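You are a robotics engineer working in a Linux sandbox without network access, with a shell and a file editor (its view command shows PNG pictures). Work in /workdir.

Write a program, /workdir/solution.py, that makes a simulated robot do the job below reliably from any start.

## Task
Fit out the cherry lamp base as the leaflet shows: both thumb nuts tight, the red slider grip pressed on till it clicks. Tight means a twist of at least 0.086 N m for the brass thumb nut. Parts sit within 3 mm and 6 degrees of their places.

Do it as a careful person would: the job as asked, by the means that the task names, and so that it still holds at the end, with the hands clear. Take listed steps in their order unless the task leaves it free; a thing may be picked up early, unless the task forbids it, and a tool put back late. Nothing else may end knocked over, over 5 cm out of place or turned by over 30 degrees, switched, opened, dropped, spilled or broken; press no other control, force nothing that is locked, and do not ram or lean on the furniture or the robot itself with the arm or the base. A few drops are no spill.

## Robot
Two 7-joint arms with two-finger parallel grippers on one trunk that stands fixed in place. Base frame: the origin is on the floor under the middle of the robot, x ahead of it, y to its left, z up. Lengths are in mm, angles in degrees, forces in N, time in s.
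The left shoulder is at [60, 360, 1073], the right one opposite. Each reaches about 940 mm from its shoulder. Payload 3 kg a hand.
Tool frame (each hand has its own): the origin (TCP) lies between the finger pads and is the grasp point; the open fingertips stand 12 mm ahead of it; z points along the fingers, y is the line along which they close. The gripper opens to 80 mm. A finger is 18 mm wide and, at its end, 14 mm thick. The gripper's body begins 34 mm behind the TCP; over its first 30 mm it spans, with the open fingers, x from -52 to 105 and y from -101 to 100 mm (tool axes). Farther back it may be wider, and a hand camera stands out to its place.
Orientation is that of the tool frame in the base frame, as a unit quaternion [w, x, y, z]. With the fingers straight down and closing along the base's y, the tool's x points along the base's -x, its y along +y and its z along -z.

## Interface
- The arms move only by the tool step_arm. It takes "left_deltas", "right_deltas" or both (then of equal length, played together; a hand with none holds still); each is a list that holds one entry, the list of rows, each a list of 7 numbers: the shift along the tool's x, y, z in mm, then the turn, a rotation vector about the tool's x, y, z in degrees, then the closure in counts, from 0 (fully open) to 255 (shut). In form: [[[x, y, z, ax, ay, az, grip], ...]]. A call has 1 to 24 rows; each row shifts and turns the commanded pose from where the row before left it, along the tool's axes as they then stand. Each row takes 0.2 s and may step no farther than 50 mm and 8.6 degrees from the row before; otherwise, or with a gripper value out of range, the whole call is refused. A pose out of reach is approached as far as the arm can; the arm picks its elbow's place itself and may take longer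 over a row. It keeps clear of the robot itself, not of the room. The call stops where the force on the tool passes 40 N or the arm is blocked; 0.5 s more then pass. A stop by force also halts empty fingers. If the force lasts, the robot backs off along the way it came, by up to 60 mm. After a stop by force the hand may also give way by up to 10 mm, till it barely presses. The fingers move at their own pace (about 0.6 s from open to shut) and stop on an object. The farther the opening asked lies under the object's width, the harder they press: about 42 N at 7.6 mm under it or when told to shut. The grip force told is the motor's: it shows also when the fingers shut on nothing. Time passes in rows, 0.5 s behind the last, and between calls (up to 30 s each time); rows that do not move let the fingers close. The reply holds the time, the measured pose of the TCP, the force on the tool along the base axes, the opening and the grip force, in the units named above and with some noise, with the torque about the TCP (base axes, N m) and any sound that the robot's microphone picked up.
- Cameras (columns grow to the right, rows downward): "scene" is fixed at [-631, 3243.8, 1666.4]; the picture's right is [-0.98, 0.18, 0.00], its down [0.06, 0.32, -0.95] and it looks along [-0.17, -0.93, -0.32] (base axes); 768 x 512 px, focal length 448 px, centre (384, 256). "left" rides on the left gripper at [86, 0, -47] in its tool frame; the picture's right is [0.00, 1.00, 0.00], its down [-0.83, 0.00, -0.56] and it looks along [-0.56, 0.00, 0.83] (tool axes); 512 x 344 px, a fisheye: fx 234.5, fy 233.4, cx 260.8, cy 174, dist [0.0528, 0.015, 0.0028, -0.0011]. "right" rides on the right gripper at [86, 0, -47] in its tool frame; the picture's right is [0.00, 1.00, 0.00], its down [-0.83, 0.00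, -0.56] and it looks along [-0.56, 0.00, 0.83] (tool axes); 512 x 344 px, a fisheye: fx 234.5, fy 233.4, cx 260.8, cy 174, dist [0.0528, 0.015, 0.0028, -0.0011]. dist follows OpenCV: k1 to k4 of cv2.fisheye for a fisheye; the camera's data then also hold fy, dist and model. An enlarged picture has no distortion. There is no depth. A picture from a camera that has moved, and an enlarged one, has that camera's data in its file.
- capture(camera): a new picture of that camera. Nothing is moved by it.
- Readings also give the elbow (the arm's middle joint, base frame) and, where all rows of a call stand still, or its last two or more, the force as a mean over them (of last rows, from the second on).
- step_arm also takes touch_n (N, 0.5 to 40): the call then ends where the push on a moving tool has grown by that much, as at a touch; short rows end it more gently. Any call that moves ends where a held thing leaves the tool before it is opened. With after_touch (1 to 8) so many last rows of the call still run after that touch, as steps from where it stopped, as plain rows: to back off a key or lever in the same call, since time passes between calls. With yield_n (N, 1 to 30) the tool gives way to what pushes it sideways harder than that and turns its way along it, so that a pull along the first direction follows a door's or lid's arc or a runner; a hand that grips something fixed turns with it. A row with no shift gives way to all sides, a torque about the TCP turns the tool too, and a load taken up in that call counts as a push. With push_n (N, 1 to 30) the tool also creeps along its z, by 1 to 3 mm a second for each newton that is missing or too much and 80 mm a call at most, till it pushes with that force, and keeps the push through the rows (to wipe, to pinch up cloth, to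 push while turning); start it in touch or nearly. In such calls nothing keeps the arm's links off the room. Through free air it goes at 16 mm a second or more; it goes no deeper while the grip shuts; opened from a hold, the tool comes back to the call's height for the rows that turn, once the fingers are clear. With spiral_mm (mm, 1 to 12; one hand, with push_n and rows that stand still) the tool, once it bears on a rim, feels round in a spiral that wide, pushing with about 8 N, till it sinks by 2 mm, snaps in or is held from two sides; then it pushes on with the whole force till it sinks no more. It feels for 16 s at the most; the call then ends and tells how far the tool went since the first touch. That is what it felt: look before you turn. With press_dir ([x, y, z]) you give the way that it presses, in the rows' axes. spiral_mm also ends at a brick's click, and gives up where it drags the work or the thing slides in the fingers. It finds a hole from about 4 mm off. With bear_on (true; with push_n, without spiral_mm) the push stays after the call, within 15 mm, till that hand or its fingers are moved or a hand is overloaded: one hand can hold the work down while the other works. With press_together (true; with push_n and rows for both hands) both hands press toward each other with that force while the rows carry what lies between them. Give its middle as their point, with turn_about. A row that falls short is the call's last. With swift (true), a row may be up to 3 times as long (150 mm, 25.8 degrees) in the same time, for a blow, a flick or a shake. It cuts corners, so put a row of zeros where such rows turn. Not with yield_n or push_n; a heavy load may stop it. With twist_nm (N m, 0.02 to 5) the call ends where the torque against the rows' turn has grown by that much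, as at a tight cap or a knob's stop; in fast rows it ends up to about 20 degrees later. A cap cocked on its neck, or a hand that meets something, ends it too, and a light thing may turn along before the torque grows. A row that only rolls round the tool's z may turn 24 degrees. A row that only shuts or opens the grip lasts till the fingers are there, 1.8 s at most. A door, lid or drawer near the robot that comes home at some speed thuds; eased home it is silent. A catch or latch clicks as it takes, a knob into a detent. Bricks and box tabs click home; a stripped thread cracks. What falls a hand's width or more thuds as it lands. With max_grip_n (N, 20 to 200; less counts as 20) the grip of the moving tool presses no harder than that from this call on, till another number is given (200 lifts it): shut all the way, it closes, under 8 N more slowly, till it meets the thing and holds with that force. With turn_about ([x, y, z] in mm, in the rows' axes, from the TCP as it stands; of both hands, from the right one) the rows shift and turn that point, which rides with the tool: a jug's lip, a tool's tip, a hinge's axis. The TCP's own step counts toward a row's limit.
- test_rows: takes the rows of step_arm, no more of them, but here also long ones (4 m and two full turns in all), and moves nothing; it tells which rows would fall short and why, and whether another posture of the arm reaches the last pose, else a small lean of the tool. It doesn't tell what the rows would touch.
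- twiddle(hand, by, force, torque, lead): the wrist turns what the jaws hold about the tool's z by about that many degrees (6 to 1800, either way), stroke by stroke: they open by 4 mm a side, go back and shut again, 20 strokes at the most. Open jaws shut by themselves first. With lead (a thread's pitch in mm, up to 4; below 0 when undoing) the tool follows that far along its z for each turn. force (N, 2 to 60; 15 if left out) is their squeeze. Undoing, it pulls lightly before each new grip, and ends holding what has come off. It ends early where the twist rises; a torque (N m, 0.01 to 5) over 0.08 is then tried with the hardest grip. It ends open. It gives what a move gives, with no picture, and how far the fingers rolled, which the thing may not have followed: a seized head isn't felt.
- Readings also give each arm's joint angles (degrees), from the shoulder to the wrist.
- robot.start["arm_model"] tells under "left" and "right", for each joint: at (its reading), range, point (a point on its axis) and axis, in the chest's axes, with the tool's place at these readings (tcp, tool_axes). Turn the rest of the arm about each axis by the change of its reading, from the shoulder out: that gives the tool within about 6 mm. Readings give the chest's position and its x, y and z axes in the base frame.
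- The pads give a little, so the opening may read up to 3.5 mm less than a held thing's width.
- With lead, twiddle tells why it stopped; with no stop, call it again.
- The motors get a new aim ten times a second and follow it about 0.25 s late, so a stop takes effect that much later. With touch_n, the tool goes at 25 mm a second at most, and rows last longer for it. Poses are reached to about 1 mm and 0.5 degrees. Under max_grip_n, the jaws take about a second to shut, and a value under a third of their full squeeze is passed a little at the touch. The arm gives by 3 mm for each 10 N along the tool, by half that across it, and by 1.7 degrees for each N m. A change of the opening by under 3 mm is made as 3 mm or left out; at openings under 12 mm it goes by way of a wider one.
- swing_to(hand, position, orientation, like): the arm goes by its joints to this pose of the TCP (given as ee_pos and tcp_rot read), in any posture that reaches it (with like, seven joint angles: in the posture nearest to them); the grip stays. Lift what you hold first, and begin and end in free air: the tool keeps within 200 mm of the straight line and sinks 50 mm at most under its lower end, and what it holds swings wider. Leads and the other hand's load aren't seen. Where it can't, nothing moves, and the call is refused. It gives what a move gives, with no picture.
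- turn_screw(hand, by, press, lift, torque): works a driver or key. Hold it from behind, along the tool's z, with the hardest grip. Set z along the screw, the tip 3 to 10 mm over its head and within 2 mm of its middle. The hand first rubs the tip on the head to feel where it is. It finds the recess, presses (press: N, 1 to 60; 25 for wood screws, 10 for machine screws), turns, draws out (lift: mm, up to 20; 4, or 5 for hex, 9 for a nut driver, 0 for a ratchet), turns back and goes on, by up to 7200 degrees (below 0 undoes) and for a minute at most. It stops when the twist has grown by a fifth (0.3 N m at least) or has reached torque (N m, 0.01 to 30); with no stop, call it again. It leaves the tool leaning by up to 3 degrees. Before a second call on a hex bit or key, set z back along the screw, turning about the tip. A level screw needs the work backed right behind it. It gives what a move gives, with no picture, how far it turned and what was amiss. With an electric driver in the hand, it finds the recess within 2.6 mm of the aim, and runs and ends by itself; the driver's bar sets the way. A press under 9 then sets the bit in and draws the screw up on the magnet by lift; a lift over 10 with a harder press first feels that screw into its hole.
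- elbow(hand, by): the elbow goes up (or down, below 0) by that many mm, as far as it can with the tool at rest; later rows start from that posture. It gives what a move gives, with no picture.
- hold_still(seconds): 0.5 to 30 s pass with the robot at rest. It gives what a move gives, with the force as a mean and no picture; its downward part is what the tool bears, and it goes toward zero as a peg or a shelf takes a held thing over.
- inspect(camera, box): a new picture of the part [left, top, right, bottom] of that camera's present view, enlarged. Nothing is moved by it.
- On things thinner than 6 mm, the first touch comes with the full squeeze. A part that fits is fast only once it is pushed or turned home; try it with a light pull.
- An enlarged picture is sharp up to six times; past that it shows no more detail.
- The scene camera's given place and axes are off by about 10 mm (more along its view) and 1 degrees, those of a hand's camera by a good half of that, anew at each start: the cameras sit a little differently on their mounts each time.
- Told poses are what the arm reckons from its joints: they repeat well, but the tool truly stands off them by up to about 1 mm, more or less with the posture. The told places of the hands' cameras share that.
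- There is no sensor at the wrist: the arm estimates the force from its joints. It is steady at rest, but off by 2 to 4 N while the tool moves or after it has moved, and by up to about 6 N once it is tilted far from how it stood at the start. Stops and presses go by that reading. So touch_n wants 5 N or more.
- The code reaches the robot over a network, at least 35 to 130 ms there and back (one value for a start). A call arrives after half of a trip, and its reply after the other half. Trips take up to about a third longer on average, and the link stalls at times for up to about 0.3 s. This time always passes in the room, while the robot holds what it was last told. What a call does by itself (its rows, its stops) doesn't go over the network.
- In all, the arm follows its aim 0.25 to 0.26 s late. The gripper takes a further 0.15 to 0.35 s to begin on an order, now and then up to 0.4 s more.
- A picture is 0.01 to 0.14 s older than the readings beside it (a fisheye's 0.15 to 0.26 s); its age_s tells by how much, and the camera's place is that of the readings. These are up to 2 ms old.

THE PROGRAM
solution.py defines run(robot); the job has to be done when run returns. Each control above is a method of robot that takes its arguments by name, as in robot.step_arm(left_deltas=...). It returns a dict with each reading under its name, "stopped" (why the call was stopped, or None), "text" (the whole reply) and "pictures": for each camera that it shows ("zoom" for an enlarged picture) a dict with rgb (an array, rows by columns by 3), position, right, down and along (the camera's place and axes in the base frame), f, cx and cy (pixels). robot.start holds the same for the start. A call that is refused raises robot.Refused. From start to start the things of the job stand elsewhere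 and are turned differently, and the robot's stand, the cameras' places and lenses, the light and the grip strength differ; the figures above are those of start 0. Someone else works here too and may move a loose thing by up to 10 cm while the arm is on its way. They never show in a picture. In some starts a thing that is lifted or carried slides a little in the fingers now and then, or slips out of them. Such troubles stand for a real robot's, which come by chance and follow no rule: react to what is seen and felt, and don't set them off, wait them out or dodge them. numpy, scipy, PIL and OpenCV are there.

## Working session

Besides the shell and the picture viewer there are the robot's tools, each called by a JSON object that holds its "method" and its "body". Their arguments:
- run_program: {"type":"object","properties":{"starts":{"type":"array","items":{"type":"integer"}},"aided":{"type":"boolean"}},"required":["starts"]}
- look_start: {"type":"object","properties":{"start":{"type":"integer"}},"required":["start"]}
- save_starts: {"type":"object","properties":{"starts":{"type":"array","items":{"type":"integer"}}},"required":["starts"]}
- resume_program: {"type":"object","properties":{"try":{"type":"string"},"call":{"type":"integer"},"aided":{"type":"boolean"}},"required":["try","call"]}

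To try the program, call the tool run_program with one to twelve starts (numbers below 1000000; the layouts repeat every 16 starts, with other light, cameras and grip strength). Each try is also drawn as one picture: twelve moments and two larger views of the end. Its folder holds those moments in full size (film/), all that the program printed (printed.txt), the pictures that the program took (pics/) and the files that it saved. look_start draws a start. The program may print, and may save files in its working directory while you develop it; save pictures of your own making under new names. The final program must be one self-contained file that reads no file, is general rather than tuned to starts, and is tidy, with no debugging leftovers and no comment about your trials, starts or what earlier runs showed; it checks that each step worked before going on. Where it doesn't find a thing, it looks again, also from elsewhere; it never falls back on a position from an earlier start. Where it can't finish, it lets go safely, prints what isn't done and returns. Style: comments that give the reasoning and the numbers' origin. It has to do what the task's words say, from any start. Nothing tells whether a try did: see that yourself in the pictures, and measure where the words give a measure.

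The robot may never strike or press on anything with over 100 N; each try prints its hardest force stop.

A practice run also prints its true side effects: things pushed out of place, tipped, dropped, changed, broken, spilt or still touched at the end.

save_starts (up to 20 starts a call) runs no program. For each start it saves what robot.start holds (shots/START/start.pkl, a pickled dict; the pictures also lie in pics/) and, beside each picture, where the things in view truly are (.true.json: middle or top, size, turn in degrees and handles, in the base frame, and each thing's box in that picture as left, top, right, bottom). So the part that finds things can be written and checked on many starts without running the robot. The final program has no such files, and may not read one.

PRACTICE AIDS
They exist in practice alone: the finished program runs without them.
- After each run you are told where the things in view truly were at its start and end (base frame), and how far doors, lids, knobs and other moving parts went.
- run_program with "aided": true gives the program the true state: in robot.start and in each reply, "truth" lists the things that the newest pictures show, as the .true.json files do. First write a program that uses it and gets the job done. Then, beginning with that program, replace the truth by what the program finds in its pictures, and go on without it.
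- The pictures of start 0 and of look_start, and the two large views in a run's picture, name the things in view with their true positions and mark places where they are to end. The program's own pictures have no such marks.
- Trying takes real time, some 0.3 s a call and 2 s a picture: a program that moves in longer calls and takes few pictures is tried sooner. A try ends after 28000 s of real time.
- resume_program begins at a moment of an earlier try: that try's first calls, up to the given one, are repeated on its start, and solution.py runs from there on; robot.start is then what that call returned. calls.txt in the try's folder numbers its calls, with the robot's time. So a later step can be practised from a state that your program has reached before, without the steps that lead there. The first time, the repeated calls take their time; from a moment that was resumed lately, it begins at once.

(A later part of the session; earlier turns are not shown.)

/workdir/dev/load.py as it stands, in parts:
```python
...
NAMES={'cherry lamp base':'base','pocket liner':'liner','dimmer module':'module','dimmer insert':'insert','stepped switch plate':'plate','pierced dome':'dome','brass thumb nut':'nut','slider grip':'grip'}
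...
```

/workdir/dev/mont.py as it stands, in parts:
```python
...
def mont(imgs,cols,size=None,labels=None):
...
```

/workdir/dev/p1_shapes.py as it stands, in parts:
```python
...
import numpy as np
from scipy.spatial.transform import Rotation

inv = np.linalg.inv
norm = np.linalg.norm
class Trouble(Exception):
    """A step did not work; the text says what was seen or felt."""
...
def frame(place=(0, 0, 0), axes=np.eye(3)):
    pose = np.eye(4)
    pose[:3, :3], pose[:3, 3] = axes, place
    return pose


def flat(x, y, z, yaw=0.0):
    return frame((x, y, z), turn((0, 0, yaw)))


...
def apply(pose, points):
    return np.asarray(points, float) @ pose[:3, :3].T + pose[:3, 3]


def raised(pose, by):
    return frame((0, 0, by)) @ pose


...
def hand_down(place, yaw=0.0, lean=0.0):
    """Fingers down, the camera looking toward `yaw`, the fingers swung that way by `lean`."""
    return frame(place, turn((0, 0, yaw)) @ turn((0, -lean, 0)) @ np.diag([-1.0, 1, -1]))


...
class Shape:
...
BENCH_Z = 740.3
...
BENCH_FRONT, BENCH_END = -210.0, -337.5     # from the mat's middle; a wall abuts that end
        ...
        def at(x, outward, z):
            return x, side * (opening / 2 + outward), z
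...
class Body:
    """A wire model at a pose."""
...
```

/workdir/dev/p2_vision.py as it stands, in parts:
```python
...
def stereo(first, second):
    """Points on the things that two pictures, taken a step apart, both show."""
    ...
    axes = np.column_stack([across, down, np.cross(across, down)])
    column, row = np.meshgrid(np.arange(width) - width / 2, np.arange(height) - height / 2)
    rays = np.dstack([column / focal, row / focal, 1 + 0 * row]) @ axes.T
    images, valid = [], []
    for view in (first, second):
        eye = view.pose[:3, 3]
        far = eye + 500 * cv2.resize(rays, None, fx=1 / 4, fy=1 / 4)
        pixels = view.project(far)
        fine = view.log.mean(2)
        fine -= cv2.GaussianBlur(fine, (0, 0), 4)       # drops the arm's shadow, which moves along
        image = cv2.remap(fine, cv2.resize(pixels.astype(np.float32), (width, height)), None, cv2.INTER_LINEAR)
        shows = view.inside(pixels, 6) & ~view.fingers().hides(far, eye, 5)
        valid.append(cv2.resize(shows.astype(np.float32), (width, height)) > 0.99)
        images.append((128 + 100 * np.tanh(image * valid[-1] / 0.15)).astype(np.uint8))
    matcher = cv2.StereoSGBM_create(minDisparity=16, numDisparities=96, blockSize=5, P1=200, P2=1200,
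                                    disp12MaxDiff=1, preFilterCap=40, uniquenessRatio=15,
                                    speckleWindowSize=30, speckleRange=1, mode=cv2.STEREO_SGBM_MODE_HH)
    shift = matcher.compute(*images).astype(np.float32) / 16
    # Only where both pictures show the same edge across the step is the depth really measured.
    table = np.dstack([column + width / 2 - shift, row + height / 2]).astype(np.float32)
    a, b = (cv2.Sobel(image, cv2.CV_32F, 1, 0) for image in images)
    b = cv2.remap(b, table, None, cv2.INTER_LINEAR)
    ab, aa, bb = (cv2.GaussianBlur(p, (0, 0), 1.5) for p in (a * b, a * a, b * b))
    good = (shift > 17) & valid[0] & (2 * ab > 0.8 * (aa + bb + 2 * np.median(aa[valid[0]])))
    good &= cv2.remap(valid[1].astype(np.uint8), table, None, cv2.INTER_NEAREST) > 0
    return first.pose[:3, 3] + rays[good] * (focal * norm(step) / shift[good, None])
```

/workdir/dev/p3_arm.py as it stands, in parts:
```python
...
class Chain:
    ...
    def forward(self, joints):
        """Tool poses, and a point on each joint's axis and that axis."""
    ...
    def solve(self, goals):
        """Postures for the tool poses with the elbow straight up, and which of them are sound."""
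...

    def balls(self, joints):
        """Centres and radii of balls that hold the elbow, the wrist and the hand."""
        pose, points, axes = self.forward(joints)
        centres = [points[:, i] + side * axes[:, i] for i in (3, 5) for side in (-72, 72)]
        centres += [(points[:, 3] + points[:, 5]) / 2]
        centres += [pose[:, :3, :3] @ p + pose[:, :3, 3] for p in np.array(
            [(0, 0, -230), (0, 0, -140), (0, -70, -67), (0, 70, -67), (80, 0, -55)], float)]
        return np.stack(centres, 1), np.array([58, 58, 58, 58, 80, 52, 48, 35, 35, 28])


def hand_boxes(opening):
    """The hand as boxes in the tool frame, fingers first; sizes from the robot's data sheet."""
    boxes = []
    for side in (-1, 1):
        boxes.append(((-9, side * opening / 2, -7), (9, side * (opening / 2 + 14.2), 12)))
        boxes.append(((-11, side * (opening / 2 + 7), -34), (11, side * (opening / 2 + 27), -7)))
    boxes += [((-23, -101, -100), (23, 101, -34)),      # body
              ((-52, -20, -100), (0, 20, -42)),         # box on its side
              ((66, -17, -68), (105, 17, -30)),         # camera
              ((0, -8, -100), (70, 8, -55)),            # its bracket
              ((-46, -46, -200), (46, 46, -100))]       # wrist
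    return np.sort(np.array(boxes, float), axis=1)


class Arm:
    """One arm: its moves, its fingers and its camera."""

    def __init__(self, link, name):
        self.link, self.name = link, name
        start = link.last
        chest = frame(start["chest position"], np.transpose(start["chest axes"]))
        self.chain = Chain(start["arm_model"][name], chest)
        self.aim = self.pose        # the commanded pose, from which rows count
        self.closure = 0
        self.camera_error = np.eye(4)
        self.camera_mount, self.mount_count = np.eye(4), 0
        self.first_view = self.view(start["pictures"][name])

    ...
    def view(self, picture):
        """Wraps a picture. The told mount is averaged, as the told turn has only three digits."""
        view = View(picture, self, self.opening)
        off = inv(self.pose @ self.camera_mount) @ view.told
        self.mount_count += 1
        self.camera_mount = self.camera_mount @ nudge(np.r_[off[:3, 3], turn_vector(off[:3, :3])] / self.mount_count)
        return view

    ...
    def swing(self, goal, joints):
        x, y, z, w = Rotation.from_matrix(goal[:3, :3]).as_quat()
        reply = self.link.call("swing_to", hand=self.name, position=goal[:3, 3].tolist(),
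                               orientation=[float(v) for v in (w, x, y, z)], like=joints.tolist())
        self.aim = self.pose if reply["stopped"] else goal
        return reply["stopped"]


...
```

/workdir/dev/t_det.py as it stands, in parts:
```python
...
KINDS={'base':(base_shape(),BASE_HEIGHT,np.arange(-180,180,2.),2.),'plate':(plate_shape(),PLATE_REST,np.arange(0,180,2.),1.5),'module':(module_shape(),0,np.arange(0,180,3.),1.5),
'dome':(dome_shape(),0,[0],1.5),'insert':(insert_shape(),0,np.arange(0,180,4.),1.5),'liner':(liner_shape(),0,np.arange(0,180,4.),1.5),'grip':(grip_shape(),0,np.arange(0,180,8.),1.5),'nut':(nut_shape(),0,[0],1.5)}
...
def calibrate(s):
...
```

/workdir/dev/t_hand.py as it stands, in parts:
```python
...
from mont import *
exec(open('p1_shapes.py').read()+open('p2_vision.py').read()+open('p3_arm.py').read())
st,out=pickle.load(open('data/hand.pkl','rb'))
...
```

```bash
cd /workdir/dev; python - <<'E'
import re
s=open('p3_arm.py').read()
a=s.index('    def balls(self'); b=s.index('class Arm:')
s=s[:a]+'''    def balls(self, joints):
        """Centres and radii of balls that hold the elbow, the forearm and the wrist."""
        pose, points, axes = self.forward(joints)
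        centres = [points[:, 3] - 72 * axes[:, 3], points[:, 3] + 72 * axes[:, 3],
                   (points[:, 3] + points[:, 5]) / 2, points[:, 5], points[:, 5] + 72 * axes[:, 5],
                   pose[:, :3, 3] - 230 * pose[:, :3, 2]]
        return np.stack(centres, 1), np.array([58, 58, 80, 66, 58, 60])


def box_points(low, high, step):
    """Points on the faces of a box."""
    axes = [np.linspace(a, b, int(abs(b - a) / step) + 2) for a, b in zip(low, high)]
    grid = np.stack(np.meshgrid(*axes, indexing="ij"), -1)
    inner = np.zeros(grid.shape[:3], bool)
    inner[1:-1, 1:-1, 1:-1] = True
    return grid[~inner]


# The hand in its tool frame: the data sheet's outline, split up as the other hand's camera shows it.
HAND = np.concatenate([box_points(*box) for box in (
    ((-20, -101, -50), (20, 101, -34), 7),          # body, lower part
    ((-26, -101, -100), (26, 101, -50), 10),        # body, upper part
    ((-52, -17, -80), (-26, 17, -43), 7),           # box on its side
    ((72, -16, -84), (107, 16, -49), 7),            # camera
    ((26, -7, -100), (72, 7, -70), 10),             # camera's bracket
    ((-40, -92, -152), (40, 102, -100), 16),        # the wrist's button grip and cable
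    ((-42, -42, -230), (42, 42, -152), 20))])


def finger_points(opening):
    half = opening / 2
    one = np.r_[box_points((-9, half, -7), (9, half + 14.2, 12), 4),
                box_points((-11, half + 7, -34), (11, half + 27, -7), 6)]
    return np.r_[one, one * (1, -1, 1)]


'''+s[b:]
s=s.replace('''        self.closure = 0
''','''        self.closure = 0
        self.load = np.zeros((0, 3))        # points of what it holds, in the tool frame
''')
open('p3_arm.py','w').write(s)

s=open('p2_vision.py').read()
s=s.replace('''        fine = view.log.mean(2)
        fine -= cv2.GaussianBlur(fine, (0, 0), 4)       # drops the arm's shadow, which moves along
''','''        fine = view.log - cv2.GaussianBlur(view.log, (0, 0), 4)     # drops the arm's moving shadow
        fine += 1.5 * (fine - fine.mean(2, keepdims=True))          # some things differ in hue only
''').replace("image * valid[-1] / 0.15","image * valid[-1][..., None] / 0.15").replace("P1=200, P2=1200","P1=600, P2=3600")
s=s.replace("(cv2.GaussianBlur(p, (0, 0), 1.5) for p in (a * b, a * a, b * b))","(cv2.GaussianBlur(p.sum(2), (0, 0), 1.5) for p in (a * b, a * a, b * b))")
open('p2_vision.py','w').write(s)
E
cat > p4_room.py <<'E'

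# ------------------------------------------------------------------------------ the room

MARGINS = (1, 2, 3, 5, 8, 12)       # the steps in which clearance is told
HIGH = BENCH_Z + 165                # a TCP this high carries any part clear over the post


class Room:
    """Where the arms may go: the bench with its wall, what stands on it, and the other arm."""

    CELL, CORNER, SIZE = 2.0, (-400.0, -440.0), (460, 600)      # the height map, in the bench's frame

    def __init__(self, arms, bench):
        self.arms, self.bench = arms, bench
        self.clutter = np.zeros(self.SIZE, np.float32)      # heights of what is not part of the kit
        self.heights, self.grown = self.clutter, []
        self.update([])

    def cells(self, points):
        """The map's cells under the points, and the points' heights over the bench."""
        local = apply(inv(self.bench.pose), points)
        cells = ((local[..., :2] - self.CORNER) / self.CELL).astype(int).clip(0, np.array(self.SIZE) - 1)
        return (cells[..., 0], cells[..., 1]), local[..., 2]

    def paint(self, heights, points):
        np.maximum.at(heights, *self.cells(points))
        return heights

    def spread(self, heights, by, operation=cv2.MORPH_DILATE):
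        size = 2 * int(by / self.CELL + 0.5) + 1
        return cv2.morphologyEx(heights, operation, cv2.getStructuringElement(cv2.MORPH_ELLIPSE, (size, size)))

    def learn_clutter(self, clouds, known):
        """Keeps the stereo points that another pair bears out and that no known body explains."""
        explained = np.zeros(self.SIZE, np.float32)
        for body in known:
            self.paint(explained, body.tops() + (0, 0, 12))
        explained = self.spread(explained, 14)
        trees = [cKDTree(cloud) for cloud in clouds]
        heights = np.zeros(self.SIZE, np.float32)
        for cloud in clouds:
            cloud = cloud[cloud[:, 2] > BENCH_Z + 18]       # lower down, the noise rules
            cells, z = self.cells(cloud)
            cloud = cloud[z > explained[cells]]
            votes = sum(np.isfinite(tree.query(cloud, 4, distance_upper_bound=4)[0][:, -1]) for tree in trees)
            self.paint(heights, cloud[votes >= 2])
        # Stereo sees edges only: the plain faces between them are filled in.
        self.clutter = self.spread(heights, 20, cv2.MORPH_CLOSE)

    def update(self, bodies):
        """Draws the map anew, with these bodies on it."""
        self.heights = self.clutter.copy()
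        for body in bodies:
            self.paint(self.heights, body.tops())
        self.heights[:, :int((BENCH_END - self.CORNER[1]) / self.CELL)] = 2000
        self.grown = [self.spread(self.heights, margin) for margin in MARGINS]

    def clearance(self, poses, opening, load=()):
        """For each pose of a hand, the largest of the margins that it keeps; 0 if none."""
        fingers = finger_points(opening)
        points = np.r_[fingers, np.reshape(load, (-1, 3)), HAND]
        # The fingertips are meant to come down close over what the part rests on.
        share = np.r_[np.zeros(len(fingers)), np.ones(len(points) - len(fingers))]
        kept = np.zeros(len(poses))
        for i, pose in enumerate(poses):
            cells, z = self.cells(apply(pose, points))
            for margin, grown in zip(MARGINS, self.grown):
                if (z < grown[cells] + share * margin).any():
                    break
                kept[i] = margin
        return kept

    def other(self, arm):
        return self.arms[self.arms[0] is arm]

    def wall_gap(self, arm, joints):
        centres, radii = arm.chain.balls(joints)
        return (apply(inv(self.bench.pose), centres)[..., 1] - BENCH_END - radii).min(1)

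    def arm_gap(self, arm, joints):
        """For each posture, the least room between this arm and the other, hands included."""
        def balls(arm, joints):
            centres, radii = arm.chain.balls(joints)
            hand = arm.chain.forward(joints)[0] @ (0, 0, -70, 1)
            return np.concatenate([centres, hand[:, None, :3]], 1), np.r_[radii, 125]
        other = self.other(arm)
        (mine, radii), (others, _) = balls(arm, joints), balls(other, other.joints[None])
        return (norm(mine[:, :, None] - others[0], axis=-1) - radii[:, None] - radii).min((1, 2))

    def reaches(self, arm, poses):
        joints, sound = arm.chain.solve(poses)
        return sound & (self.wall_gap(arm, joints) > 6)

    def travel(self, arm, goal):
        """Swings to a pose: straight, else over the top, else by way of the bench's front."""
        def high(pose):
            return raised(pose, max(HIGH - pose[2, 3], 0))

        def front(pose):
            place = apply(self.bench.pose, (-130, 0, 240))
            place[:2] += 0.15 * (arm.chain.shoulder - place)[:2]
            return frame(place, pose[:3, :3])
        start, best = arm.pose, None
        for route in ([goal], [high(start), goal], [high(goal), goal], [high(start), high(goal), goal],
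                      [high(start), front(start), front(goal), high(goal), goal]):
            route = [b for a, b in zip([start] + route, route) if abs(a - b).max() > 1e-6]
            stops, sound = arm.chain.solve(route)
            if not sound.all():
                continue
            path = np.concatenate([np.linspace(a, b, int(abs(b - a).max() / 1.5) + 2)
                                   for a, b in zip([arm.joints, *stops], stops)])
            room = np.min([self.clearance(arm.chain.forward(path)[0], arm.opening, arm.load),
                           self.wall_gap(arm, path), self.arm_gap(arm, path) - 10], axis=0)
            if best is None or room.min() > best[0]:
                best = room.min(), route, stops
            if room.min() >= min(MARGINS[-1], room[0], room[-1]) > 0:
                break
        else:
            if best is None or best[0] < min(2, room[0]):
                raise Trouble(f"the {arm.name} arm has no clear way to {goal[:3, 3].round()}")
        for pose, joints in zip(*best[1:]):
            stopped = arm.swing(pose, joints)
            if stopped:
                raise Trouble(f"the {arm.name} arm was stopped on its way: {stopped}")

    def park(self, arm):
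        """Draws an arm back before its own shoulder, as far outward as the wall allows."""
        side = np.sign(arm.chain.shoulder[1])
        goals = [hand_down(arm.chain.shoulder * (1, 1, 0) + (330, side * out, 1080)) for out in (150, 75, 0, -75, -150)]
        joints, sound = arm.chain.solve(goals)
        hand_gap = apply(inv(self.bench.pose), np.array(goals)[:, :3, 3])[:, 1] - BENCH_END - 110
        gap = np.where(sound, np.minimum(self.wall_gap(arm, joints), hand_gap), -1e3)
        goal = goals[np.minimum(gap, 40).argmax()]
        if norm(goal[:3, 3] - arm.pose[:3, 3]) > 80:
            self.travel(arm, goal)
E
python - <<'E'
s=open('/workdir/dev/p1_shapes.py').read()
s=s.replace("from scipy.spatial.transform","from scipy.spatial import cKDTree\nfrom scipy.spatial.transform")
s+='''
    def tops(self, step=1.4):
        return apply(self.pose, self.shape.tops(step))
'''
open('/workdir/dev/p1_shapes.py','w').write(s)
E
cat > t_st.py <<'E'
from t_det import *
ims=[]
for s in map(int,sys.argv[1:]):
    link,arms,fish,zoom,tr,b,base=calibrate(s); t0=time.time()
    P=[stereo(x,y) for x,y in zip(fish,fish[1:]) if x.arm is y.arm]
    room=Room(arms,b)
    known=[base]+[Body(KINDS[NAMES[t['name']]][0],flat(*t['centre'][:2],t['foot_top_z'][0],t['yaw'])) for t in tr if t['name'] in NAMES and 'base' not in t['name']]
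    room.learn_clutter(P,known); t1=time.time(); room.update(known)
    o=[]
    for t in tr:
        if t['name'] not in NAMES and t['name']!='leaflet':
            c,_=room.cells(np.array(t['centre'])); o.append((t['name'].split()[-1],round(t['foot_top_z'][1]-740),round(float(room.spread(room.clutter,8)[c]))))
    print(s,round(t1-t0,1),round(time.time()-t1,2),sorted(o))
    H=room.heights[::-1,::-1][60:380,100:560]
    im=cv2.applyColorMap((H.clip(0,127)*2).astype(np.uint8),cv2.COLORMAP_TURBO); im[H<1]=0
    ims.append(im)
cv2.imwrite('v.png',mont(ims,4,(391,272),sys.argv[1:]))
E
python t_st.py 0 1 2 3 4 5 6 7 8 9 10 11 12 13 14 15
```

```text
0 1.7 0.04 [('block', 36, 0), ('brush', 70, 69), ('caddy', 30, 0), ('flask', 71, 66), ('pot', 34, 33), ('stick', 62, 64)]
1 1.6 0.07 [('block', 36, 0), ('brush', 70, 67), ('caddy', 30, 0), ('flask', 71, 71), ('pot', 34, 35), ('stick', 62, 63)]
2 1.6 0.04 [('block', 36, 0), ('brush', 70, 76), ('caddy', 30, 0), ('flask', 71, 66), ('pot', 34, 43), ('stick', 62, 67)]
3 1.6 0.04 [('block', 36, 0), ('brush', 70, 71), ('caddy', 30, 0), ('flask', 71, 74), ('pot', 34, 36), ('stick', 62, 65)]
4 1.7 0.04 [('block', 36, 0), ('brush', 70, 75), ('caddy', 30, 0), ('flask', 71, 74), ('pot', 34, 41), ('stick', 62, 65)]
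5 1.6 0.04 [('block', 36, 0), ('brush', 70, 77), ('caddy', 30, 0), ('flask', 71, 77), ('pot', 34, 32), ('stick', 62, 64)]
6 1.7 0.04 [('block', 36, 0), ('brush', 70, 70), ('caddy', 30, 0), ('flask', 71, 75), ('pot', 34, 36), ('stick', 62, 63)]
7 1.6 0.04 [('block', 36, 0), ('brush', 70, 71), ('caddy', 30, 0), ('flask', 71, 52), ('pot', 34, 35), ('stick', 62, 65)]
8 1.7 0.04 [('block', 36, 0), ('brush', 70, 68), ('caddy', 30, 0), ('flask', 71, 70), ('pot', 34, 37), ('stick', 62, 63)]
9 1.6 0.04 [('block', 36, 0), ('brush', 70, 68), ('caddy', 30, 0), ('flask', 71, 72), ('pot', 34, 30), ('stick', 62, 56)]
10 1.7 0.04 [('block', 36, 0), ('brush', 70, 72), ('caddy', 30, 0), ('flask', 71, 75), ('pot', 34, 32), ('stick', 62, 63)]
11 1.7 0.04 [('block', 36, 0), ('brush', 70, 69), ('caddy', 30, 0), ('flask', 71, 74), ('pot', 34, 34), ('stick', 62, 63)]
12 1.8 0.04 [('block', 36, 0), ('brush', 70, 70), ('caddy', 30, 0), ('flask', 71, 75), ('pot', 34, 34), ('stick', 62, 64)]
13 1.9 0.04 [('block', 36, 0), ('brush', 70, 76), ('caddy', 30, 0), ('flask', 71, 74), ('pot', 34, 39), ('stick', 62, 59)]
14 1.8 0.04 [('block', 36, 0), ('brush', 70, 72), ('caddy', 30, 0), ('flask', 71, 68), ('pot', 34, 34), ('stick', 62, 61)]
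15 1.8 0.04 [('block', 36, 0), ('brush', 70, 73), ('caddy', 30, 0), ('flask', 71, 72), ('pot', 34, 39), ('stick', 62, 59)]
```

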